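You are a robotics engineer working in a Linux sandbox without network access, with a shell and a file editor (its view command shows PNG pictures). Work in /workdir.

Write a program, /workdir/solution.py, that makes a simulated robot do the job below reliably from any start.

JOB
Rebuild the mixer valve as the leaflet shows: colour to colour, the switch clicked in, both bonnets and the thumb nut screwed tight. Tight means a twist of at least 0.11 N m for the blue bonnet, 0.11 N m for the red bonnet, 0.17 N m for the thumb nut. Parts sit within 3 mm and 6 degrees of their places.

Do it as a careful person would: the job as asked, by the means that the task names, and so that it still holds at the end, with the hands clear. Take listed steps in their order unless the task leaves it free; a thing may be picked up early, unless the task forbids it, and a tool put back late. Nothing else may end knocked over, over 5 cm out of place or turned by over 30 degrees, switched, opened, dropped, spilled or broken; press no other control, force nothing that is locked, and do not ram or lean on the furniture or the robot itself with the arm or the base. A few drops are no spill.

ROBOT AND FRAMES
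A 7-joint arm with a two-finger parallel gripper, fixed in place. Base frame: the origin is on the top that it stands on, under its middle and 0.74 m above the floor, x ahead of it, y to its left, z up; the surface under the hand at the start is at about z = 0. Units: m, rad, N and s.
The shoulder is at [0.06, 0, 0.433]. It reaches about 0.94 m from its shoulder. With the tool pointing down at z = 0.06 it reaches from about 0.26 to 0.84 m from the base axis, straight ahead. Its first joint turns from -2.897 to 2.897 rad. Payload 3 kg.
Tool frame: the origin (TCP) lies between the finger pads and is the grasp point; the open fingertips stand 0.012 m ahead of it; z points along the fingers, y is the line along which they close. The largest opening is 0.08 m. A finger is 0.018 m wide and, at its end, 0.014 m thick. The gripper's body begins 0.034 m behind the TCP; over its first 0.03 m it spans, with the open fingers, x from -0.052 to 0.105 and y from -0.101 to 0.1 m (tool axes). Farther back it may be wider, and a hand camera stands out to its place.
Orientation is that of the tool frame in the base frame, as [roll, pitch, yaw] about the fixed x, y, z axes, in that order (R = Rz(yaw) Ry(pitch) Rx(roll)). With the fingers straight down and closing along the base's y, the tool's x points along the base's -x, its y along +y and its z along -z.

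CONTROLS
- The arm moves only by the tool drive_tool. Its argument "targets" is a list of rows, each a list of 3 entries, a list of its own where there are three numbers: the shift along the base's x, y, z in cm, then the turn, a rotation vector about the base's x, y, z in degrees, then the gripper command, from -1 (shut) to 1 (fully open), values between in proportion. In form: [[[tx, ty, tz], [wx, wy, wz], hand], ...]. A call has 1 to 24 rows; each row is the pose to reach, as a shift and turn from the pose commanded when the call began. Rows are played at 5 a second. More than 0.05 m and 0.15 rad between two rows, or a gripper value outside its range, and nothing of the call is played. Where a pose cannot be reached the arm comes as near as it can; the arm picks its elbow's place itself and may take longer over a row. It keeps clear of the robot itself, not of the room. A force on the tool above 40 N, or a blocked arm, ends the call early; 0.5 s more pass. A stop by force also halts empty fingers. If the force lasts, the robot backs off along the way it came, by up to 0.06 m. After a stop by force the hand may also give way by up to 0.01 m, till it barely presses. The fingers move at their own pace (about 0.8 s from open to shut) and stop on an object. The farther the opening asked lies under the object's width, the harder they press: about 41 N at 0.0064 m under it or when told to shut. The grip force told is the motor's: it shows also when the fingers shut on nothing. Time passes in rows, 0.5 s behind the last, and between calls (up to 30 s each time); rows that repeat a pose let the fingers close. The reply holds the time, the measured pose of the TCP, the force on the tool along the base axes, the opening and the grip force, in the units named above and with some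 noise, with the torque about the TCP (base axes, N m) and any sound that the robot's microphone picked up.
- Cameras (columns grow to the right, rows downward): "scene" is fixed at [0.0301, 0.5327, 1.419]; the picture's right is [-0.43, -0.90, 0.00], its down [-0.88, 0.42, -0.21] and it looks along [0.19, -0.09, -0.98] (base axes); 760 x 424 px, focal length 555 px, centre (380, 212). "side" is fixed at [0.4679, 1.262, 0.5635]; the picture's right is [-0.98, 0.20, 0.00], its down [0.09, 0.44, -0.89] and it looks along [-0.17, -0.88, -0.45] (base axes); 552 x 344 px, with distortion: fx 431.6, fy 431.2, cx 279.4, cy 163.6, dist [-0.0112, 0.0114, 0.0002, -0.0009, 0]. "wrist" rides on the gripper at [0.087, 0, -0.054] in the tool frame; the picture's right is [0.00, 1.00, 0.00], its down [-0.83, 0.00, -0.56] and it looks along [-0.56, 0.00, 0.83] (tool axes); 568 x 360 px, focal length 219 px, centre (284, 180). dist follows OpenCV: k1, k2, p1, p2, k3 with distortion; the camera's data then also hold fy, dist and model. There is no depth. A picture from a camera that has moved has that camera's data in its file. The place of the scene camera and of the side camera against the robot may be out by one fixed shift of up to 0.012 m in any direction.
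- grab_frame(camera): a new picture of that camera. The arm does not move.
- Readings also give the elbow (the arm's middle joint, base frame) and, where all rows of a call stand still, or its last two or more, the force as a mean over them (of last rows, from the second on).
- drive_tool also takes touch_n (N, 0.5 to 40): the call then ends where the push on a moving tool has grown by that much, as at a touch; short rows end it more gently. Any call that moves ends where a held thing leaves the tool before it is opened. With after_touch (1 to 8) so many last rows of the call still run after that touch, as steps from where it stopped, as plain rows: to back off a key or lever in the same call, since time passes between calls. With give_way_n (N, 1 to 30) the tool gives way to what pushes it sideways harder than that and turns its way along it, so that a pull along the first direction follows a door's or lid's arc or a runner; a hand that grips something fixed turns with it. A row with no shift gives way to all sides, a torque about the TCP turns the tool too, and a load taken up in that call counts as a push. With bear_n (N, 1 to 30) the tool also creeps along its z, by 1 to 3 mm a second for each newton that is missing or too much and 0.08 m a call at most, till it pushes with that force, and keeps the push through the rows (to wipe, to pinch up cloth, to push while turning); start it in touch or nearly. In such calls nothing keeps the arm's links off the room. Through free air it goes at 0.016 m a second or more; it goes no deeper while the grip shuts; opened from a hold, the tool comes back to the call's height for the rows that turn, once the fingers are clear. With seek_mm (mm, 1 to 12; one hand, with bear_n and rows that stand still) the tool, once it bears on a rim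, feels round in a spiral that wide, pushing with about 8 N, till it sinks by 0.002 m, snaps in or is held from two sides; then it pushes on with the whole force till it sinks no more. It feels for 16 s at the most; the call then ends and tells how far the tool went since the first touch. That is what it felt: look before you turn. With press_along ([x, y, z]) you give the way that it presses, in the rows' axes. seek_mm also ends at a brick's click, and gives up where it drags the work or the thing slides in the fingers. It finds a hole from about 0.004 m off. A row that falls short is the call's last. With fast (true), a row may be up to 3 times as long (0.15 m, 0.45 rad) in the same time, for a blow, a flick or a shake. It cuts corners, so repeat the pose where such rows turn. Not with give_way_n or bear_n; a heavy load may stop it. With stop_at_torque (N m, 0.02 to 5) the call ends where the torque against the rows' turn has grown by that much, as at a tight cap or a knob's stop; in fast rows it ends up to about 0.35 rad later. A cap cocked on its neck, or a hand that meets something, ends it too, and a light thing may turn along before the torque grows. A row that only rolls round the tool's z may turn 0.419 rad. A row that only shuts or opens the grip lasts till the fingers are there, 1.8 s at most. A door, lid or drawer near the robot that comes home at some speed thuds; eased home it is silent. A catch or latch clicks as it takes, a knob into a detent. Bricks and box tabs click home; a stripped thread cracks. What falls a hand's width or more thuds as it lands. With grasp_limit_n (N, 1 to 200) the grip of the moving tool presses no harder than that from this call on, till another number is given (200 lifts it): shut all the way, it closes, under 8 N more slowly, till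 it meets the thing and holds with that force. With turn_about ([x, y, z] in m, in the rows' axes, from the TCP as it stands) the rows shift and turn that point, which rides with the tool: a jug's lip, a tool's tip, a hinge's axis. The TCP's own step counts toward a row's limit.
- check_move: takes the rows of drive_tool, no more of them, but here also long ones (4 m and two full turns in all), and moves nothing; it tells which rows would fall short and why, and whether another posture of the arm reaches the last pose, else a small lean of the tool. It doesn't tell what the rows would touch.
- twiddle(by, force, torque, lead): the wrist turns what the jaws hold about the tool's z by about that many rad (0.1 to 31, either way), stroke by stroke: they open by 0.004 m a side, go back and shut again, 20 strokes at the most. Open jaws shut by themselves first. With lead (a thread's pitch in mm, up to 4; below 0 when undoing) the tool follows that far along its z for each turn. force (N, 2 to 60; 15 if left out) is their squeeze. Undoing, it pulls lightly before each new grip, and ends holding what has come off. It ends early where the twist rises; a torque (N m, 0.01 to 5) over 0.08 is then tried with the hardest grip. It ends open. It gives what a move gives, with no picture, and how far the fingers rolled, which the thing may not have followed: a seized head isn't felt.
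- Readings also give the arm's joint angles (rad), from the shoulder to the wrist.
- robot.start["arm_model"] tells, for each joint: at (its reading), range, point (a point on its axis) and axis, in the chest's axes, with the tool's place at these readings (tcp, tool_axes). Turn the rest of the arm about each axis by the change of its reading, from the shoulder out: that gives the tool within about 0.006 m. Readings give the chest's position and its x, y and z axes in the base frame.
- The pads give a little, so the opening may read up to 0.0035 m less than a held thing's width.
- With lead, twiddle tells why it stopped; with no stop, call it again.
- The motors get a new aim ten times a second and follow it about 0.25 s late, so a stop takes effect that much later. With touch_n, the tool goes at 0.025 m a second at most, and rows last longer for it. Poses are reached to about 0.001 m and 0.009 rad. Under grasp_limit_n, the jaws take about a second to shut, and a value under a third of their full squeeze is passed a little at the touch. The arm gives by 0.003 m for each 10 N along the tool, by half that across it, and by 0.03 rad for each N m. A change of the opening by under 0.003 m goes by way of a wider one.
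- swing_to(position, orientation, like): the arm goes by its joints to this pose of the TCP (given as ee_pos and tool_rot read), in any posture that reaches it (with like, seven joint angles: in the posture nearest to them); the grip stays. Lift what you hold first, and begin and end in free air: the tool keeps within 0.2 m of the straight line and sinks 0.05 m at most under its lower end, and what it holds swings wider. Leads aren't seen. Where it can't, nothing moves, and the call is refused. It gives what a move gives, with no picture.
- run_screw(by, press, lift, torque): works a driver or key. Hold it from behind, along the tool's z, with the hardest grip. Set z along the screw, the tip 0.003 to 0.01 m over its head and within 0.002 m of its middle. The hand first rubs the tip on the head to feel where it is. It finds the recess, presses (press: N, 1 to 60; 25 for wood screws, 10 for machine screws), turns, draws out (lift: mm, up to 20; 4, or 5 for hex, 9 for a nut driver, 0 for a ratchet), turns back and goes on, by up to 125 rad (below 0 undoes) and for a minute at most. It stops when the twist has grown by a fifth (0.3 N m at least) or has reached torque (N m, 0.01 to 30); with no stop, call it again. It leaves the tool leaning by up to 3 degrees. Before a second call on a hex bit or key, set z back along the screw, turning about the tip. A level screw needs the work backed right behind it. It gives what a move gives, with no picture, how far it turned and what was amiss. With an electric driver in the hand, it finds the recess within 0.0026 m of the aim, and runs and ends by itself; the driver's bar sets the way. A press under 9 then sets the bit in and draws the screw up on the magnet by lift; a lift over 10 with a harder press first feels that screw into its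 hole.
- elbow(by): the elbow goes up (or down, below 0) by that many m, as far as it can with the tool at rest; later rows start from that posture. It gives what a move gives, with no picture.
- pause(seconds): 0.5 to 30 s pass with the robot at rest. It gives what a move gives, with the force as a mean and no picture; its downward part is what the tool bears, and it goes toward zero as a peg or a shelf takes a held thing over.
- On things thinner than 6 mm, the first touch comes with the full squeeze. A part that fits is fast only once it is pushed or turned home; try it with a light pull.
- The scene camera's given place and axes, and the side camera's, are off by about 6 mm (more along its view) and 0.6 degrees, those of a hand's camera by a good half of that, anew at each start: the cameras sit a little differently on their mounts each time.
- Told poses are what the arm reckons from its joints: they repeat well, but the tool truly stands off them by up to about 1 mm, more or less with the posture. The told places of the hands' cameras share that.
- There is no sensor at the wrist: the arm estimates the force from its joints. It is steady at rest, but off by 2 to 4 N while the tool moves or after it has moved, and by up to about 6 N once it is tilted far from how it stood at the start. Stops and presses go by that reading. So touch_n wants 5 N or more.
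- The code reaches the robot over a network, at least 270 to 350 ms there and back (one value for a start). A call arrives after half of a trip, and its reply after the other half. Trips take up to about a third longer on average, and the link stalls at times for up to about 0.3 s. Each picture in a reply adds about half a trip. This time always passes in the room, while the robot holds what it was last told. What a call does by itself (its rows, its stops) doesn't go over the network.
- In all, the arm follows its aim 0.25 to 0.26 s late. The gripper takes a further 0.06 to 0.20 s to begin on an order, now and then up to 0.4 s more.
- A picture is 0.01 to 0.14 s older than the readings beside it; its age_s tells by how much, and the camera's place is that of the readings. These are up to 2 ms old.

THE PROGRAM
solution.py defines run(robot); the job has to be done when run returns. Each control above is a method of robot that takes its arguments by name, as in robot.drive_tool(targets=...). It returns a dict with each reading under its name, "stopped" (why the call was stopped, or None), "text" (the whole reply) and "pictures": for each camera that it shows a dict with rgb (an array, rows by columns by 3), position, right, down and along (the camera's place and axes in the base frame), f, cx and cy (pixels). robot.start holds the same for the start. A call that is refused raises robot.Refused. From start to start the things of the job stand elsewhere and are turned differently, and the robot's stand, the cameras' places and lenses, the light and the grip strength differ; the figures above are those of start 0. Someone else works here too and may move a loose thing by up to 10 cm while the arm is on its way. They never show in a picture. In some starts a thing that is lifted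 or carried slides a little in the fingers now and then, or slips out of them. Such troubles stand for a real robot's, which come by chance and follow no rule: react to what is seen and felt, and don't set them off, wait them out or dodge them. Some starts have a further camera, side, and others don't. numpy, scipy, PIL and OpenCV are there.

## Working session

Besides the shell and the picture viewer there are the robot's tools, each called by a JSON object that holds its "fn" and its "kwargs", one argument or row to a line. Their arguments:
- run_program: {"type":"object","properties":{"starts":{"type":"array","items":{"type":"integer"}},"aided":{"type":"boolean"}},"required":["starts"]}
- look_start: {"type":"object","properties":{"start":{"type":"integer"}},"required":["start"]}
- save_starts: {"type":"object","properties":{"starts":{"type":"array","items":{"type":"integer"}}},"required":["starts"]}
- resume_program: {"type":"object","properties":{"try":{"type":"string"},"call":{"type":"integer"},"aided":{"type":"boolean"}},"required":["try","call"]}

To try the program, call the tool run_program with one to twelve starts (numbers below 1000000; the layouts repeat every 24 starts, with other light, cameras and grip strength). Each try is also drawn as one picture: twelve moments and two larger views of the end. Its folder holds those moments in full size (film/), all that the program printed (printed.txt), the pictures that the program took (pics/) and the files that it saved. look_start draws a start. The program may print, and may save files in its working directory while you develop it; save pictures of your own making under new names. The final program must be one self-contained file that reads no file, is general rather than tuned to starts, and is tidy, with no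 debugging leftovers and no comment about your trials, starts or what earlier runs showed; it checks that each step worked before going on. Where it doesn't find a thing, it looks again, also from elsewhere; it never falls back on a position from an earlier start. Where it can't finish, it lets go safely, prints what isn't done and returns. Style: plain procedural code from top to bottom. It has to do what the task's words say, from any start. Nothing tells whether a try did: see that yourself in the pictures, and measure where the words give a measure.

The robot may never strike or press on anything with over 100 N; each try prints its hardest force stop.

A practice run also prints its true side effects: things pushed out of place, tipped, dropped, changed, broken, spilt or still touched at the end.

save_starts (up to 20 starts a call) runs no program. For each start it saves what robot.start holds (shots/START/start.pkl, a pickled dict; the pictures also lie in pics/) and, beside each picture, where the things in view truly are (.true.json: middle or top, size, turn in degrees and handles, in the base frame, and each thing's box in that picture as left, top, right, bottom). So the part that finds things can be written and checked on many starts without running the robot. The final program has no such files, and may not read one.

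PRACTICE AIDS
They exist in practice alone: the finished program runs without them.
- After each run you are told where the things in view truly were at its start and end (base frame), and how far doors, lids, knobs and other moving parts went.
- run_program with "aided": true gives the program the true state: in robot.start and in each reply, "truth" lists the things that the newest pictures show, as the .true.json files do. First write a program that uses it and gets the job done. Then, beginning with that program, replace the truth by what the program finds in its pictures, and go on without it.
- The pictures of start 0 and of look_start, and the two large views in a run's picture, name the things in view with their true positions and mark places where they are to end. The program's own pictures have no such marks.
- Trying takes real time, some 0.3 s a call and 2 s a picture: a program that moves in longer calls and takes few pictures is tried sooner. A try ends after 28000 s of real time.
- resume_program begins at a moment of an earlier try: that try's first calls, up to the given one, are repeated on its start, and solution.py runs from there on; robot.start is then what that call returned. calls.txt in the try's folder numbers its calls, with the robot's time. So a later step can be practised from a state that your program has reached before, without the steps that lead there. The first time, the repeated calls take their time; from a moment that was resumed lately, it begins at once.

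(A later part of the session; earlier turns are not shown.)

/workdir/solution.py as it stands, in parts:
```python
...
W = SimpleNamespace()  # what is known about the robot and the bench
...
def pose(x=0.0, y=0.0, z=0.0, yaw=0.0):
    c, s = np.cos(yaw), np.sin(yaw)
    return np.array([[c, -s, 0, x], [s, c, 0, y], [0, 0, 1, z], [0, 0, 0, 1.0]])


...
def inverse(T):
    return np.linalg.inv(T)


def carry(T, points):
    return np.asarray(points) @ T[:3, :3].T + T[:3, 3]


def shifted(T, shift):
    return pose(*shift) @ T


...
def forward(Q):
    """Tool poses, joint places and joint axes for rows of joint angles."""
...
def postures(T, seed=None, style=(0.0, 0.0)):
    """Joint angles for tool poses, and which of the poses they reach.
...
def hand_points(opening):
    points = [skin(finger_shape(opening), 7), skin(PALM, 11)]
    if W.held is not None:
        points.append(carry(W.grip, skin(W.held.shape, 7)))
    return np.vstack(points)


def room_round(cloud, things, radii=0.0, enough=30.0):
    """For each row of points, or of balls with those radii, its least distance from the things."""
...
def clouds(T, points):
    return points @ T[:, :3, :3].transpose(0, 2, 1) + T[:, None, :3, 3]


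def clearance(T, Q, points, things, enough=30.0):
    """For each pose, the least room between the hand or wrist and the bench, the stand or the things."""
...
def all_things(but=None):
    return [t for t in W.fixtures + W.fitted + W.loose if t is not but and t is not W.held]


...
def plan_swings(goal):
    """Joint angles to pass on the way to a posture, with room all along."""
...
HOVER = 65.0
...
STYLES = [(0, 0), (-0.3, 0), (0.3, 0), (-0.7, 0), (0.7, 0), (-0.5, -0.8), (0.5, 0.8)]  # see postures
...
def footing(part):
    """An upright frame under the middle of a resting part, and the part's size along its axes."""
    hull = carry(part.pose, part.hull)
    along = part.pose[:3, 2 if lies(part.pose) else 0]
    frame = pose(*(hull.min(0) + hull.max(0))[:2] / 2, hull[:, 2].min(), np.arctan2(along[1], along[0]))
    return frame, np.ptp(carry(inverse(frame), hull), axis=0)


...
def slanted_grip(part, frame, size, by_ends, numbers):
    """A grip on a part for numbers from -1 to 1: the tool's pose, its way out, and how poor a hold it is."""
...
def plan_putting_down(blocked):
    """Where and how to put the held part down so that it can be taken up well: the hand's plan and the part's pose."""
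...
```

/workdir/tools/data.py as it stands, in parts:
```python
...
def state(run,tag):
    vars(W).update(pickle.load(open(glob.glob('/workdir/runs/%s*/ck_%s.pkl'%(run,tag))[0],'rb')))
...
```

{"fn": "run_program", "kwargs": {
  "starts": [53,54,55,56,57,58,59,60],
  "aided": true
}}

```text
start 53: the program ran to its end; ended at 1817 s after 776 calls; force stops 0; side effects: none; picture: runs/031_start53/film.png
truly, at the start (base frame, m): ceramic sleeve middle [0.529, -0.307, 0.015], turned 105.0 degrees; white piston middle [0.529, -0.36, 0.009], turned 116.0 degrees; flow spring middle [0.586, -0.357, 0.009], turned 117.0 degrees; steel core middle [0.546, -0.44, 0.015], turned 149.0 degrees; brass tube middle [0.464, -0.53, 0.019], turned 154.0 degrees; blue coil middle [0.431, -0.373, 0.016], turned 139.0 degrees; ceramic sleeve middle [0.393, -0.234, 0.015], turned 170.0 degrees; white piston middle [0.319, -0.102, 0.009], turned 100.0 degrees; flow spring middle [0.197, -0.158, 0.009], turned 163.0 degrees; steel core middle [0.219, -0.119, 0.015], turned 148.0 degrees; brass tube middle [0.197, -0.049, 0.019], turned 133.0 degrees; red coil middle [0.284, -0.315, 0.016], turned 143.0 degrees; steel yoke middle [0.518, -0.519, 0.009], turned 142.0 degrees; cola tile middle [0.073, -0.266, 0.014], turned 101.0 degrees; blue bonnet middle [0.401, -0.446, 0.02], turned 168.0 degrees; red bonnet middle [0.31, -0.248, 0.02], turned 156.0 degrees
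truly, at the end (base frame, m): ceramic sleeve middle [0.417, -0.314, 0.105], turned 121.0 degrees; white piston middle [0.364, -0.32, 0.099], turned 71.0 degrees; flow spring middle [0.363, -0.32, 0.117], turned 71.0 degrees; steel core middle [0.321, -0.36, 0.105], turned -45.0 degrees; brass tube middle [0.321, -0.36, 0.117], turned -162.0 degrees; blue coil middle [0.347, -0.387, 0.114], turned -11.0 degrees; ceramic sleeve middle [0.363, -0.32, 0.105], turned 154.0 degrees; white piston middle [0.417, -0.314, 0.099], turned 112.0 degrees; flow spring middle [0.416, -0.315, 0.117], turned -62.0 degrees; steel core middle [0.348, -0.387, 0.105], turned -75.0 degrees; brass tube middle [0.347, -0.387, 0.117], turned -150.0 degrees; red coil middle [0.321, -0.359, 0.114], turned -144.0 degrees; steel yoke middle [0.334, -0.373, 0.126], turned 135.0 degrees; cola tile middle [0.428, -0.28, 0.104], turned -45.0 degrees; blue bonnet middle [0.417, -0.314, 0.113], turned 154.0 degrees; red bonnet middle [0.363, -0.32, 0.113], turned -124.0 degrees
Trouble: the core slipped out of the fingers
Trouble: the core slipped out of the fingers
Trouble: the blue coil slipped out of the fingers
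Trouble: the nut slipped out of the fingers
done True

start 54: the program ran to its end; ended at 1220 s after 505 calls; force stops 0; side effects: none; picture: runs/031_start54/film.png
truly, at the start (base frame, m): ceramic sleeve middle [0.549, 0.202, 0.015], turned -153.0 degrees; white piston middle [0.624, 0.017, 0.009], turned 173.0 degrees; flow spring middle [0.698, 0.149, 0.009], turned 170.0 degrees; steel core middle [0.7, 0.092, 0.015], turned -154.0 degrees; brass tube middle [0.768, 0.038, 0.019], turned 173.0 degrees; blue coil middle [0.608, -0.045, 0.016], turned -156.0 degrees; ceramic sleeve middle [0.325, 0.168, 0.015], turned -146.0 degrees; white piston middle [0.347, 0.096, 0.009], turned -156.0 degrees; flow spring middle [0.304, 0.205, 0.009], turned -172.0 degrees; steel core middle [0.382, 0.124, 0.015], turned 166.0 degrees; brass tube middle [0.316, -0.022, 0.019], turned 164.0 degrees; red coil middle [0.409, 0.026, 0.016], turned -148.0 degrees; steel yoke middle [0.763, -0.015, 0.009], turned 158.0 degrees; cola tile middle [0.17, -0.059, 0.014], turned -158.0 degrees; blue bonnet middle [0.559, 0.143, 0.02], turned -179.0 degrees; red bonnet middle [0.428, 0.105, 0.02], turned -169.0 degrees
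truly, at the end (base frame, m): ceramic sleeve middle [0.484, 0.03, 0.105], turned 147.0 degrees; white piston middle [0.483, 0.03, 0.099], turned -159.0 degrees; flow spring middle [0.484, 0.03, 0.117], turned 170.0 degrees; steel core middle [0.481, -0.028, 0.105], turned 143.0 degrees; brass tube middle [0.481, -0.028, 0.117], turned 113.0 degrees; blue coil middle [0.52, -0.028, 0.114], turned -126.0 degrees; ceramic sleeve middle [0.518, 0.072, 0.105], turned 154.0 degrees; white piston middle [0.517, 0.072, 0.099], turned 168.0 degrees; flow spring middle [0.518, 0.071, 0.117], turned 127.0 degrees; steel core middle [0.52, -0.028, 0.105], turned 163.0 degrees; brass tube middle [0.52, -0.028, 0.117], turned 163.0 degrees; red coil middle [0.481, -0.029, 0.114], turned -118.0 degrees; steel yoke middle [0.5, -0.028, 0.126], turned 180.0 degrees; cola tile middle [0.5, 0.105, 0.104], turned -1.0 degrees; blue bonnet middle [0.517, 0.072, 0.113], turned -145.0 degrees; red bonnet middle [0.483, 0.03, 0.113], turned 136.0 degrees
done True

start 55: the program ran to its end; ended at 1126 s after 447 calls; force stops 0; side effects: none; picture: runs/031_start55/film.png
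truly, at the start (base frame, m): ceramic sleeve middle [0.644, 0.248, 0.015], turned 176.0 degrees; white piston middle [0.701, 0.252, 0.009], turned 145.0 degrees; flow spring middle [0.78, 0.2, 0.009], turned 180.0 degrees; steel core middle [0.649, 0.155, 0.015], turned 158.0 degrees; brass tube middle [0.795, 0.095, 0.019], turned 178.0 degrees; blue coil middle [0.719, 0.012, 0.016], turned -173.0 degrees; ceramic sleeve middle [0.479, 0.12, 0.015], turned 145.0 degrees; white piston middle [0.425, 0.283, 0.009], turned 153.0 degrees; flow spring middle [0.263, 0.226, 0.009], turned -174.0 degrees; steel core middle [0.45, 0.232, 0.015], turned -157.0 degrees; brass tube middle [0.338, 0.209, 0.019], turned 171.0 degrees; red coil middle [0.389, 0.04, 0.016], turned 162.0 degrees; steel yoke middle [0.77, -0.052, 0.009], turned 175.0 degrees; cola tile middle [0.362, 0.126, 0.014], turned -178.0 degrees; blue bonnet middle [0.735, 0.19, 0.02], turned 151.0 degrees; red bonnet middle [0.525, 0.276, 0.02], turned -171.0 degrees
truly, at the end (base frame, m): ceramic sleeve middle [0.567, 0.173, 0.105], turned 178.0 degrees; white piston middle [0.567, 0.172, 0.099], turned 169.0 degrees; flow spring middle [0.566, 0.173, 0.117], turned 122.0 degrees; steel core middle [0.569, 0.072, 0.105], turned 157.0 degrees; brass tube middle [0.569, 0.072, 0.117], turned -120.0 degrees; blue coil middle [0.569, 0.072, 0.114], turned -172.0 degrees; ceramic sleeve middle [0.533, 0.129, 0.105], turned 117.0 degrees; white piston middle [0.533, 0.13, 0.099], turned 123.0 degrees; flow spring middle [0.533, 0.13, 0.117], turned 127.0 degrees; steel core middle [0.53, 0.072, 0.105], turned -156.0 degrees; brass tube middle [0.53, 0.072, 0.117], turned 112.0 degrees; red coil middle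 [0.531, 0.072, 0.114], turned 132.0 degrees; steel yoke middle [0.551, 0.072, 0.126], turned -180.0 degrees; cola tile middle [0.551, 0.204, 0.104], turned 0.0 degrees; blue bonnet middle [0.567, 0.172, 0.113], turned -174.0 degrees; red bonnet middle [0.533, 0.13, 0.113], turned -47.0 degrees
done True

start 56: the program ran to its end; ended at 1224 s after 514 calls; force stops 0; side effects: none; picture: runs/031_start56/film.png
truly, at the start (base frame, m): ceramic sleeve middle [0.514, 0.206, 0.015], turned 169.0 degrees; white piston middle [0.747, 0.102, 0.009], turned -168.0 degrees; flow spring middle [0.699, 0.098, 0.009], turned -153.0 degrees; steel core middle [0.6, 0.05, 0.015], turned 164.0 degrees; brass tube middle [0.772, 0.062, 0.019], turned -164.0 degrees; blue coil middle [0.612, -0.034, 0.016], turned -171.0 degrees; ceramic sleeve middle [0.355, 0.151, 0.015], turned 157.0 degrees; white piston middle [0.357, 0.031, 0.009], turned 145.0 degrees; flow spring middle [0.27, 0.128, 0.009], turned -172.0 degrees; steel core middle [0.404, 0.139, 0.015], turned -175.0 degrees; brass tube middle [0.284, 0.175, 0.019], turned 168.0 degrees; red coil middle [0.43, 0.036, 0.016], turned 177.0 degrees; steel yoke middle [0.755, -0.002, 0.009], turned 159.0 degrees; cola tile middle [0.209, -0.062, 0.014], turned 153.0 degrees; blue bonnet middle [0.564, 0.105, 0.02], turned 160.0 degrees; red bonnet middle [0.462, 0.152, 0.02], turned 163.0 degrees
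truly, at the end (base frame, m): ceramic sleeve middle [0.484, 0.03, 0.105], turned -159.0 degrees; white piston middle [0.484, 0.03, 0.099], turned -138.0 degrees; flow spring middle [0.484, 0.03, 0.117], turned 147.0 degrees; steel core middle [0.48, -0.028, 0.105], turned 164.0 degrees; brass tube middle [0.48, -0.027, 0.117], turned -134.0 degrees; blue coil middle [0.519, -0.028, 0.114], turned -141.0 degrees; ceramic sleeve middle [0.517, 0.072, 0.105], turned 126.0 degrees; white piston middle [0.517, 0.072, 0.099], turned 172.0 degrees; flow spring middle [0.517, 0.072, 0.117], turned 158.0 degrees; steel core middle [0.52, -0.028, 0.105], turned -173.0 degrees; brass tube middle [0.519, -0.027, 0.117], turned 107.0 degrees; red coil middle [0.48, -0.027, 0.114], turned 16.0 degrees; steel yoke middle [0.5, -0.028, 0.126], turned -180.0 degrees; cola tile middle [0.311, 0.22, 0.014], turned -95.0 degrees; blue bonnet middle [0.517, 0.072, 0.113], turned 165.0 degrees; red bonnet middle [0.483, 0.03, 0.113], turned 168.0 degrees
Trouble: the arm can't swing there: it found no way there; nothing moved
Trouble: the arm can't swing there: it found no way there; nothing moved
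Trouble: the arm can't swing there: it found no way there; nothing moved
Trouble: the arm can't swing there: it found no way there; nothing moved
Trouble: the arm can't swing there: it found no way there; nothing moved
Trouble: the arm can't swing there: it found no way there; nothing moved
dead end one step went wrong again and again

start 57: the program ran to its end; ended at 1199 s after 500 calls; force stops 0; side effects: none; picture: runs/031_start57/film.png
truly, at the start (base frame, m): ceramic sleeve middle [0.572, 0.237, 0.015], turned -163.0 degrees; white piston middle [0.735, 0.111, 0.009], turned -155.0 degrees; flow spring middle [0.863, 0.126, 0.009], turned 151.0 degrees; steel core middle [0.719, 0.226, 0.015], turned -174.0 degrees; brass tube middle [0.757, 0.243, 0.019], turned -174.0 degrees; blue coil middle [0.524, -0.036, 0.016], turned 177.0 degrees; ceramic sleeve middle [0.315, 0.154, 0.015], turned -148.0 degrees; white piston middle [0.301, 0.205, 0.009], turned 180.0 degrees; flow spring middle [0.225, 0.228, 0.009], turned -177.0 degrees; steel core middle [0.397, 0.073, 0.015], turned -148.0 degrees; brass tube middle [0.198, 0.076, 0.019], turned 175.0 degrees; red coil middle [0.367, -0.039, 0.016], turned -145.0 degrees; steel yoke middle [0.669, -0.044, 0.009], turned 177.0 degrees; cola tile middle [0.193, 0.029, 0.014], turned 171.0 degrees; blue bonnet middle [0.665, 0.125, 0.02], turned 142.0 degrees; red bonnet middle [0.371, 0.121, 0.02], turned 171.0 degrees
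truly, at the end (base frame, m): ceramic sleeve middle [0.483, 0.08, 0.105], turned 138.0 degrees; white piston middle [0.517, 0.122, 0.099], turned 175.0 degrees; flow spring middle [0.517, 0.122, 0.117], turned -118.0 degrees; steel core middle [0.52, 0.022, 0.105], turned -83.0 degrees; brass tube middle [0.481, 0.022, 0.117], turned -174.0 degrees; blue coil middle [0.52, 0.022, 0.114], turned 177.0 degrees; ceramic sleeve middle [0.517, 0.122, 0.105], turned -178.0 degrees; white piston middle [0.483, 0.08, 0.099], turned -180.0 degrees; flow spring middle [0.484, 0.08, 0.117], turned 123.0 degrees; brass tube middle [0.52, 0.022, 0.117], turned 175.0 degrees; red coil middle [0.481, 0.022, 0.114], turned -176.0 degrees; steel yoke middle [0.501, 0.022, 0.126], turned 180.0 degrees; cola tile middle [0.501, 0.155, 0.104], turned 0.0 degrees; blue bonnet middle [0.517, 0.122, 0.113], turned 144.0 degrees; red bonnet middle [0.483, 0.08, 0.113], turned -158.0 degrees; thumb nut middle [0.5, 0.022, 0.142], turned 168.0 degrees
done True

start 58: the program ran to its end; ended at 1323 s after 552 calls; force stops 0; side effects: none; picture: runs/031_start58/film.png
truly, at the start (base frame, m): ceramic sleeve middle [0.663, 0.125, 0.015], turned 151.0 degrees; white piston middle [0.671, 0.202, 0.009], turned 153.0 degrees; flow spring middle [0.709, 0.225, 0.009], turned 168.0 degrees; steel core middle [0.73, 0.06, 0.015], turned 154.0 degrees; brass tube middle [0.715, 0.183, 0.019], turned 180.0 degrees; blue coil middle [0.59, -0.015, 0.016], turned -150.0 degrees; ceramic sleeve middle [0.448, 0.212, 0.015], turned 161.0 degrees; white piston middle [0.203, 0.011, 0.009], turned 165.0 degrees; flow spring middle [0.211, 0.139, 0.009], turned -151.0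 degrees; steel core middle [0.403, 0.038, 0.015], turned -147.0 degrees; brass tube middle [0.308, 0.053, 0.019], turned 170.0 degrees; red coil middle [0.316, -0.003, 0.016], turned -156.0 degrees; steel yoke middle [0.741, -0.046, 0.009], turned 179.0 degrees; cola tile middle [0.186, 0.078, 0.014], turned -141.0 degrees; blue bonnet middle [0.595, 0.103, 0.02], turned 158.0 degrees; red bonnet middle [0.409, -0.04, 0.02], turned 147.0 degrees
truly, at the end (base frame, m): ceramic sleeve middle [0.517, 0.072, 0.105], turned 151.0 degrees; white piston middle [0.483, 0.029, 0.099], turned 153.0 degrees; flow spring middle [0.484, 0.029, 0.117], turned 137.0 degrees; steel core middle [0.52, -0.028, 0.105], turned -142.0 degrees; brass tube middle [0.48, -0.028, 0.117], turned 175.0 degrees; blue coil middle [0.519, -0.028, 0.114], turned 180.0 degrees; ceramic sleeve middle [0.483, 0.03, 0.105], turned 131.0 degrees; white piston middle [0.517, 0.072, 0.099], turned -131.0 degrees; flow spring middle [0.517, 0.073, 0.117], turned -121.0 degrees; steel core middle [0.481, -0.028, 0.105], turned -146.0 degrees; brass tube middle [0.519, -0.028, 0.117], turned 119.0 degrees; red coil middle [0.481, -0.028, 0.114], turned -66.0 degrees; steel yoke middle [0.5, -0.027, 0.126], turned -180.0 degrees; cola tile middle [0.501, 0.105, 0.104], turned 0.0 degrees; blue bonnet middle [0.517, 0.072, 0.113], turned 164.0 degrees; red bonnet middle [0.483, 0.03, 0.113], turned 152.0 degrees
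done True

start 59: the program ran to its end; ended at 1310 s after 566 calls; force stops 0; side effects: none; picture: runs/031_start59/film.png
truly, at the start (base frame, m): ceramic sleeve middle [0.552, -0.138, 0.015], turned 97.0 degrees; white piston middle [0.615, -0.136, 0.009], turned 130.0 degrees; flow spring middle [0.608, -0.241, 0.009], turned 169.0 degrees; steel core middle [0.417, -0.29, 0.015], turned 144.0 degrees; brass tube middle [0.641, -0.318, 0.019], turned 157.0 degrees; blue coil middle [0.458, -0.18, 0.016], turned 133.0 degrees; ceramic sleeve middle [0.45, -0.048, 0.015], turned 131.0 degrees; white piston middle [0.394, 0.076, 0.009], turned 130.0 degrees; flow spring middle [0.236, 0.111, 0.009], turned 110.0 degrees; steel core middle [0.296, -0.074, 0.015], turned 128.0 degrees; brass tube middle [0.325, 0.158, 0.019], turned 140.0 degrees; red coil middle [0.253, -0.106, 0.016], turned 160.0 degrees; steel yoke middle [0.551, -0.391, 0.009], turned 111.0 degrees; cola tile middle [0.232, 0.058, 0.014], turned 112.0 degrees; blue bonnet middle [0.539, -0.254, 0.02], turned 124.0 degrees; red bonnet middle [0.347, -0.016, 0.02], turned 107.0 degrees
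truly, at the end (base frame, m): ceramic sleeve middle [0.399, -0.143, 0.105], turned 61.0 degrees; white piston middle [0.398, -0.143, 0.099], turned 142.0 degrees; flow spring middle [0.399, -0.143, 0.117], turned -147.0 degrees; brass tube middle [0.355, -0.182, 0.117], turned -158.0 degrees; blue coil middle [0.383, -0.21, 0.114], turned 118.0 degrees; ceramic sleeve middle [0.452, -0.138, 0.105], turned 121.0 degrees; white piston middle [0.453, -0.138, 0.099], turned 92.0 degrees; flow spring middle [0.453, -0.138, 0.117], turned 96.0 degrees; steel core middle [0.383, -0.21, 0.105], turned -66.0 degrees; brass tube middle [0.383, -0.21, 0.117], turned 35.0 degrees; red coil middle [0.355, -0.183, 0.114], turned 176.0 degrees; steel yoke middle [0.369, -0.197, 0.127], turned 133.0 degrees; cola tile middle [0.232, 0.058, 0.014], turned 112.0 degrees; blue bonnet middle [0.452, -0.138, 0.113], turned 145.0 degrees; red bonnet middle [0.398, -0.143, 0.113], turned 163.0 degrees; thumb nut middle [0.313, -0.203, 0.007], turned -150.0 degrees
Trouble: the nut came off its thread
Trouble: the nut can't be reached
Trouble: the nut can't be reached
Trouble: the nut can't be reached
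Trouble: the nut can't be reached
Trouble: the nut can't be reached
dead end one step went wrong again and again

start 60: the program ran to its end; ended at 1257 s after 494 calls; force stops 0; side effects: none; picture: runs/031_start60/film.png
truly, at the start (base frame, m): ceramic sleeve middle [0.547, 0.196, 0.015], turned 151.0 degrees; white piston middle [0.589, 0.177, 0.009], turned 148.0 degrees; flow spring middle [0.787, 0.197, 0.009], turned 143.0 degrees; steel core middle [0.612, -0.042, 0.015], turned -160.0 degrees; brass tube middle [0.832, 0.088, 0.019], turned 173.0 degrees; blue coil middle [0.658, 0.0, 0.016], turned -179.0 degrees; ceramic sleeve middle [0.436, 0.17, 0.015], turned 163.0 degrees; white piston middle [0.319, 0.231, 0.009], turned 151.0 degrees; flow spring middle [0.313, 0.132, 0.009], turned -178.0 degrees; steel core middle [0.267, 0.014, 0.015], turned -156.0 degrees; brass tube middle [0.193, 0.107, 0.019], turned 162.0 degrees; red coil middle [0.387, -0.068, 0.016], turned -141.0 degrees; steel yoke middle [0.74, -0.003, 0.009], turned 150.0 degrees; cola tile middle [0.261, -0.166, 0.014], turned 162.0 degrees; blue bonnet middle [0.601, 0.028, 0.02], turned -176.0 degrees; red bonnet middle [0.415, 0.05, 0.02], turned -160.0 degrees
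truly, at the end (base frame, m): ceramic sleeve middle [0.483, 0.029, 0.105], turned 91.0 degrees; white piston middle [0.484, 0.029, 0.099], turned 145.0 degrees; flow spring middle [0.517, 0.072, 0.117], turned 113.0 degrees; steel core middle [0.481, -0.028, 0.105], turned -129.0 degrees; brass tube middle [0.48, -0.028, 0.117], turned 143.0 degrees; blue coil middle [0.519, -0.028, 0.114], turned -149.0 degrees; ceramic sleeve middle [0.517, 0.071, 0.105], turned 164.0 degrees; white piston middle [0.517, 0.072, 0.099], turned 92.0 degrees; flow spring middle [0.484, 0.029, 0.117], turned -178.0 degrees; steel core middle [0.519, -0.028, 0.105], turned -128.0 degrees; brass tube middle [0.519, -0.028, 0.117], turned 130.0 degrees; red coil middle [0.48, -0.028, 0.114], turned -139.0 degrees; steel yoke middle [0.501, -0.027, 0.126], turned -180.0 degrees; cola tile middle [0.499, 0.105, 0.104], turned -179.0 degrees; blue bonnet middle [0.517, 0.072, 0.113], turned -171.0 degrees; red bonnet middle [0.483, 0.03, 0.113], turned 147.0 degrees
done True
```

```bash
cd /workdir; echo == 56; grep -n "STEP 17" -A26 runs/031_start56/dev.txt | cut -c1-200; echo == 59; grep -n "STEP 16" -A22 runs/031_start59/dev.txt | cut -c1-200; grep -h -A3 "lower nut" runs/031*/dev.txt | cut -c1-90; echo == 53;  grep -n "slip at" -A2 runs/031_start53/dev.txt | cut -c1-140
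```

```text
== 56
345:[485 1173] == STEP 17 tile
346-[485 1173] restage tile [(8.4, 6.1, array([-0.17,  0.46,  0.06,  2.79,  2.44,  0.  ,  0.95]), array([-0.1 ,  0.04, -0.99]), array([0., 0., 1.]))]
347-[489 1184]   there tile [ 0.58 -0.01 -0.01] match 0.58 doubt 2.6
348-[492 1189]   between [ 0.25 -0.34 -0.04] z -0.52 match 0.55
349-[493 1191]   shut 9.5 28.7 [-1.2  1.   0.6]
350-[494 1191]   in hand [-1.57  0.04 -0.03] match 0.49 foot [-8.92  0.04 24.93] axis [-11.24  -0.  ]
351-[494 1191]   carry None
352-[495 1193]   carried [-150.85 -274.25   25.53] [-1.06 -0.11  0.24  0.12  2.19  0.1  -0.37]
353-[497 1198] TROUBLE the arm can't swing there: it found no way there; nothing moved
354-[497 1198]   carry None
355-[498 1200]   carried [-462.15  -15.77  107.23] [ 0.53 -0.4   0.46  0.57  2.69 -0.69  0.87]
356-[500 1202] TROUBLE the arm can't swing there: it found no way there; nothing moved
357-[500 1202]   carry None
358-[501 1203]   carried [-332.87  145.26   87.23] [ 0.5  -0.36  0.4   0.46  2.01 -0.63  1.21]
359-[502 1203] TROUBLE the arm can't swing there: it found no way there; nothing moved
360-[502 1203]   carry None
361-[503 1205]   carried [-351.78  208.28   87.23] [ 0.62 -0.38  0.4   0.54  1.93 -0.73  1.78]
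362-[504 1205] TROUBLE the arm can't swing there: it found no way there; nothing moved
363-[504 1205]   carry None
364-[505 1207]   carried [-371.73   89.55   87.23] [ 0.42 -0.45  0.41  0.7   1.94 -0.85  1.98]
365-[506 1207] TROUBLE the arm can't swing there: it found no way there; nothing moved
366-[506 1207]   carry None
367-[507 1208]   carried [-396.83  163.33   87.23] [ 0.53 -0.47  0.42  0.74  1.96 -0.83  1.69]
368-[508 1208] TROUBLE the arm can't swing there: it found no way there; nothing moved
369-[508 1208] DEAD END one step went wrong again and again
370-[508 1208]   carry None
371-[509 1210]   carried [-396.73  253.33   87.23] [ 0.67 -0.46  0.41  0.73  1.95 -0.85  1.83]
== 59
332:[462 1006] == STEP 16 nut
333-[465 1011]   there nut [-2.51 -0.96 -0.  ] match 0.73 doubt 8.7
334-[468 1016]   between [0.15 0.35 0.33] z -0.73 match 0.58
335-[469 1018]   shut 24.1 23.5 [-2.5 -0.7  1.1]
336-[470 1018]   in hand [-0.16  0.35  0.04] match 0.45 foot [ 0.05  0.35 15.75] axis [-0.1 -0. ]
337-[470 1018]   plans [(9, 9.8, 9.1), (8, 9.7, 9.1), (10, 10.7, 9.1), (7, 9.7, 9.1)]
338-[470 1018]   carry [ 80.  80.  80.  80.  80.  80.  80.  80.  80.  80.  80.  80.  80.  80. 110. 120. 120. 160. 170. 170. 175. 175. 175.]
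339-[472 1026]   carried [-0.25 -0.13 -0.23] [-0.28  0.01  0.25 -0.   -0.13  0.    0.1 ]
340-[473 1026]   in hand [-0.01  0.04  0.69] match 0.55 foot [ 0.04  0.39 16.45] axis [-0.1 -0. ]
341-[473 1026]   valve [-0.14 -0.68 -0.04  0.22] match 0.68
342-[475 1030]     ! None stopped in row 5: the force on the tool changed by as much a
343-[475 1030]   lower nut True [-0.34 -0.48 54.39] [-0.6  1.4  1.1]
344-[476 1032]   eased [0. 0. 0.] [-0.6  0.4  1.5]
345-[477 1033]   back [-0.1  0.1  0. ] [-0.9  0.5  1.1]
346-[480 1042]   twiddle None [4.01 0.87] down -0.04 turned 2.5 q7 0.19
347-[482 1066]     ! None the grip shut on nothing
348-[483 1068] TROUBLE the nut came off its thread
349-[509 1104]   found [] knocked [] missing ['nut'] [(21.3, 'nut', array([ 315., -204.,   -0.]), array([0., 0., 1.])), (28.5, 'nut', array([ 315., -204.,   -0.]), array([0., 0., 1.])), (58.6, 'nut', 
350-[523 1129]   found [] knocked [] missing ['nut'] [(22.1, 'nut', array([ 315., -202.,   -1.]), array([0., 0., 1.])), (23.2, 'nut', array([ 315., -202.,   -1.]), array([0., 0., 1.])), (45.6, 'nut', 
351-[551 1178]   found [('nut', array([ 314.58, -202.39,   -0.78]), array([0., 0., 1.]), 17.2)] knocked [] missing [] [(17.2, 'nut', array([ 315., -202.,   -1.]), array([0., 0., 1.])), (18.9, 'nut', a
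352-[551 1178] TROUBLE the nut can't be reached
353-[554 1214] TROUBLE the nut can't be reached
354-[557 1238] TROUBLE the nut can't be reached
[715 1552]   lower nut True [ 0.02  0.25 51.22] [-0.4  1.5  1.9]
[716 1554]   eased [0. 0. 0.] [0.1 1.7 2.1]
[717 1555]   back [0. 0. 0.] [0.1 1.8 2. ]
[720 1565]   twiddle None [-0.55 -1.3 ] down 1.14 turned 2.5 q7 -0.39
--
[431 931]   lower nut True [ 0.61 -0.   51.8 ] [-1.3  2.3 -0.9]
[432 932]   eased [0.2 0.  0.1] [-1.   2.1 -1. ]
[433 934]   back [0.2 0.  0.1] [-1.1  2.  -1.1]
[436 943]   twiddle None [-0.09  0.14] down 0.65 turned 2.5 q7 -0.69
--
[389 864]   lower nut True [-0.22  0.14 50.9 ] [1.1 1.8 1.4]
[390 865]   eased [0.1 0.  0. ] [1.5 1.9 0.4]
[391 867]   back [0. 0. 0.] [1.8 1.9 1.2]
[394 876]   twiddle None [ 0.46 -0.5 ] down 0.54 turned 2.5 q7 0.91
--
[448 960]   lower nut True [ 0.31 -0.03 51.12] [-0.7  0.8  1.9]
[449 962]   eased [0. 0. 0.] [1.9 2.6 0.3]
[450 963]   back [0. 0. 0.] [1.9 2.6 0.3]
[453 973]   twiddle None [-0.75 -0.64] down 0.39 turned 2.5 q7 -0.58
--
[427 917]   lower nut True [ 0.51  0.5  50.95] [1.8 0.5 2. ]
[428 918]   eased [0. 0. 0.] [-1.1 -0.6  3.1]
[429 920]   back [0. 0. 0.] [-1.1 -0.5  3.1]
[432 928]   twiddle None [ 0.78 -0.67] down 0.50 turned 2.5 q7 1.03
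--
[479 1034]   lower nut True [-0.01 -0.1  50.52] [ 0.2 -0.6  1.5]
[480 1036]   eased [0. 0. 0.] [ 0.5 -0.5  1.8]
[481 1037]   back [0. 0. 0.] [ 0.6 -0.6  2. ]
[484 1046]   twiddle None [-0.22 -0.31] down 0.47 turned 2.5 q7 0.14
--
[475 1030]   lower nut True [-0.34 -0.48 54.39] [-0.6  1.4  1.1]
[476 1032]   eased [0. 0. 0.] [-0.6  0.4  1.5]
[477 1033]   back [-0.1  0.1  0. ] [-0.9  0.5  1.1]
[480 1042]   twiddle None [4.01 0.87] down -0.04 turned 2.5 q7 0.19
--
[422 957]   lower nut True [-1.16 -0.18 51.79] [-1.9 -0.9  0.5]
[423 958]   eased [0. 0. 0.] [-2.2 -0.8  0. ]
[424 960]   back [0. 0. 0.] [-1.9 -0.7 -0.3]
[427 969]   twiddle None [-0.3  -2.07] down 1.62 turned 2.5 q7 1.20
== 53
236:[369 860]   slip at [-38.94 -28.67  35.21] after 5.6 s
237-[369 860] TROUBLE the core slipped out of the fingers
238-[392 896]   found [('core', array([ 418.09, -365.3 ,    5.89]), array([ 0.98, -0.18,  0.  ]), 5.8)] knocked [] missing [] [(5.8, 'core',
--
264:[452 1026]   slip at [-69.18 -76.49  -3.73] after 4.5 s
265-[452 1026] TROUBLE the core slipped out of the fingers
266-[469 1050]   found [('core', array([ 506.56, -337.57,    5.78]), array([-0.11, -0.99,  0.  ]), 5.0)] knocked [] missing [] [(5.0, 'core'
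--
363:[626 1386]   slip at [-73.43 -21.14  34.46] after 4.4 s
364-[626 1386] TROUBLE the blue coil slipped out of the fingers
365-[647 1417]   found [('blue coil', array([ 463.82, -523.06,   -0.77]), array([0., 0., 1.]), 3.5)] knocked [] missing [] [(3.5, 'blue coil
--
403:[690 1506]   slip at [-170.62  -99.81  -38.86] after 6.5 s
404-[690 1506] TROUBLE the nut slipped out of the fingers
405-[703 1530]   found [('nut', array([ 554.78, -456.48,   -0.19]), array([0., 0., 1.]), 2.0)] knocked [] missing [] [(2.0, 'nut', array([ 5
```

```bash
cd /workdir && sed -n 495,512p runs/031_start56/calls.txt; tail -n 4 runs/031_start56/dev.txt | cut -c1-200; cat > tmp/t38.py <<'EOF'
import sys; sys.path.insert(0,'/workdir/tools')
from data import *
import solution
solution.dev=lambda *a:None
state('031_start56','x'); inv=inverse(W.valve.pose)
print(W.joints,W.tool[:3,3],W.tool[:3,2],W.tool[:3,0])
for k in range(2):
    plan,P=plan_putting_down(None); goal=shifted(plan.pose,plan.way*HOVER*0.6); q=postures([goal],plan.joints)[0][0]
    W.bench=W.bench[np.linalg.norm(W.bench-P[:3,3],axis=1)>60]
    legs=plan_swings(q); print(np.c_[legs,forward(np.array(legs))[0][:,:3,3]])
    Q=np.linspace(W.joints,legs[0],9); T,J,_=forward(Q); print(np.c_[T[:,:3,3],T[:,:3,2],J[:,5],clearance(T,Q,hand_points(W.width),all_things(),100.)])
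state('031_start59','x'); inv=inverse(W.valve.pose)
p=[q for q in W.loose if q.name=='nut'][0]; print('nut',carry(inv,p.pose[:3,3]),'shoulder',carry(inv,W.shoulder),'leaflet',carry(inv@W.leaflet.pose,[[-215,0,0],[215,0,0]]))
frame,size=footing(p); pts=hand_points(35); things=all_things(but=p)
rng=np.random.default_rng(0); rows=rng.uniform(-1,1,(10000,10)); 
G=[slanted_grip(p,frame,size,False,r) for r in rows]; T=np.array([g[0] for g in G])
room=np.concatenate([np.minimum(room_round(clouds(t,pts),things),clouds(t,pts)[...,2].min(1)+4) for t in np.split(T,20)]); k=np.argsort(-room)[:6]
print((room>1.5).sum())
for i in k:
    best=[]
    for st in STYLES:
        Q,ok=postures(T[i][None],style=st); best.append(round(float(clearance(T[i][None],Q,pts,things)[0]),1) if ok[0] else None)
    print(round(room[i],1),rows[i,:7].round(1),(inv@T[i])[:3,2],(inv@T[i])[:3,0],best,[(t.name,round(float(room_round(clouds(T[i][None],pts),[t])[0]),1)) for t in things if room_round(clouds(T[i][None],pts),[t])[0]<10])
EOF
python3 tmp/t38.py
```

```text
495 1193.2 s drive_tool
496 1197.7 s swing_to
497 1199.5 s drive_tool
498 1201.5 s swing_to
499 1203.1 s drive_tool
500 1205.0 s drive_tool
501 1206.7 s drive_tool
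502 1208.4 s drive_tool
503 1210.0 s drive_tool
504 1216.1 s drive_tool
505 1218.8 s drive_tool
506 1220.1 s drive_tool
507 1224.3 s drive_tool
[508 1208] DEAD END one step went wrong again and again
[508 1208]   carry None
[509 1210]   carried [-396.73  253.33   87.23] [ 0.67 -0.46  0.41  0.73  1.95 -0.85  1.83]
[512 1219]     ! None stopped in row 9: the force on the tool changed by as much a
[ 0.59  0.42  0.45  2.51  2.13 -0.4   0.5 ] [306.78 228.52 149.99] [ 0.15 -0.06 -0.99] [ 0.1   0.99 -0.05]
[[ -0.08   0.89   0.04   1.77   0.18   0.44  -1.33 703.51 -24.81  62.76]]
[[307.96 228.62 150.29   0.15  -0.06  -0.99 243.34 321.94 344.39  80.41]
 [384.43 249.9  137.07   0.19   0.07  -0.98 302.89 313.54 336.73 100.  ]
 [459.15 256.63 128.3    0.23   0.17  -0.96 362.5  293.71 327.92 100.  ]
 [528.43 247.67 121.8    0.24   0.25  -0.94 419.91 262.6  318.19  43.63]
 [589.01 222.82 115.23   0.24   0.29  -0.93 472.93 220.83 307.81  21.26]
 [638.33 182.4  106.55   0.22   0.3   -0.93 519.64 169.45 297.11  45.83]
 [674.57 127.06  94.6    0.18   0.27  -0.94 558.39 109.91 286.38  34.19]
 [696.53  57.61  79.5    0.12   0.21  -0.97 587.93  43.92 275.95  58.38]
 [703.51 -24.81  62.76   0.05   0.1   -0.99 607.46 -26.61 266.09  42.99]]
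[[  0.46   0.48   0.06   2.27   0.5    0.32  -2.15 531.56 264.78 150.  ]
 [  0.36   0.71   0.     2.12   0.01   0.43  -3.12 556.35 186.03  62.76]]
[[307.96 228.62 150.29   0.15  -0.06  -0.99 243.34 321.94 344.39  80.41]
 [353.99 249.3  146.37   0.19   0.04  -0.98 269.81 316.05 343.9  100.  ]
 [394.95 267.71 145.79   0.21   0.13  -0.97 296.2  308.09 343.73 100.  ]
 [430.32 282.57 147.27   0.21   0.21  -0.96 322.32 298.07 343.91  97.54]
 [459.95 292.68 149.55   0.19   0.27  -0.95 348.01 286.01 344.48  92.  ]
 [484.12 296.89 151.52   0.15   0.29  -0.94 373.11 271.97 345.49 100.  ]
 [503.49 294.18 152.38   0.1    0.3   -0.95 397.45 256.01 346.99  96.68]
 [518.94 283.69 151.82   0.05   0.27  -0.96 420.86 238.19 349.01  92.13]
 [531.56 264.78 150.     0.     0.2   -0.98 443.21 218.62 351.59  99.25]]
nut [ 35.42  43.79 -89.55] shoulder [358.59  79.77 344.12] leaflet [[-318.48   71.16  -88.78]
 [ 111.28   56.76  -88.78]]
0
-4.9 [ 1.  -0.6 -1.  -0.4  0.1 -0.9 -0.6] [ 0.18 -0.52 -0.83] [ 0.03  0.85 -0.52] [-34.1, -57.4, -34.1, -86.0, -34.1, -70.1, -34.1] [('valve', -3.7), ('leaflet', -4.9)]
-7.0 [-0.5 -0.5  0.8  0.8 -0.7  0.1  0.9] [ 0.13 -0.5  -0.85] [-0.42  0.75 -0.51] [-34.9, -65.7, -34.9, -84.5, -34.9, -75.2, -34.9] [('valve', -5.2), ('leaflet', -7.0)]
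-7.1 [ 0.2  0.3 -0.9  0.5 -0.5  0.9  0.1] [-0.15 -0.27 -0.95] [-0.   -0.96  0.27] [None, None, None, None, None, -69.9, -7.1] [('valve', -4.5), ('leaflet', -7.1), ('sleeve', 7.2), ('red bonnet', 0.4), ('core', 9.0), ('tube', 6.6), ('red coil', -0.0), ('yoke', 4.2)]
-7.1 [-0.6 -0.1  0.8 -0.3 -0.   0.9  0.3] [-0.12 -0.11 -0.99] [-0.13  0.99 -0.1 ] [None, -7.1, None, None, None, -60.7, -7.1] [('valve', -6.5), ('leaflet', -7.1), ('core', 9.6), ('tube', 8.1), ('tube', 9.1), ('red coil', 2.2), ('blue coil', 4.0), ('yoke', 2.0)]
-7.1 [ 0.2  0.1 -0.7 -0.2 -0.3  0.4  1. ] [-0.05 -0.09 -0.99] [ 0.16 -0.98  0.08] [-7.1, -7.1, -20.4, -7.1, -32.1, -51.5, -7.1] [('valve', -7.0), ('leaflet', -7.1), ('red bonnet', 8.3), ('core', 6.5), ('tube', 4.0), ('tube', 1.3), ('red coil', -1.5), ('blue coil', -2.0), ('yoke', -2.0)]
-7.1 [ 0.2  0.1  0.5 -0.6  0.8 -0.9  1. ] [ 0.04 -0.11 -0.99] [ 0.19 -0.97  0.11] [-9.5, -7.1, -19.7, -7.1, -28.0, -51.7, -7.1] [('valve', -6.8), ('leaflet', -7.1), ('red bonnet', 5.7), ('core', 9.7), ('tube', 8.7), ('tube', 5.4), ('red coil', 2.1), ('blue coil', -1.2), ('yoke', -0.4)]
```

```bash
cd /workdir; wc -l src/*.py dev/*.py; cat tools/build.sh
```

```text
  307 src/1_head.py
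  297 src/2_arm.py
  163 src/3_see.py
  152 src/4_room.py
  283 src/5_survey.py
  130 src/6_grasp.py
  204 src/7_take.py
  169 src/8_fit.py
   59 src/9_run.py
   28 dev/a1.py
   15 dev/a2.py
   14 dev/a3.py
   16 dev/b1.py
   28 dev/c1.py
   16 dev/d1.py
    7 dev/d2.py
   25 dev/e1.py
   12 dev/final.py
    3 dev/peek.py
   11 dev/survey.py
 1939 total
#!/bin/bash
# build.sh [extra dev file]: join the pieces into solution.py
cd /workdir; cat src/[0-9]*.py "$@" > solution.py; python3 -m py_compile solution.py
```

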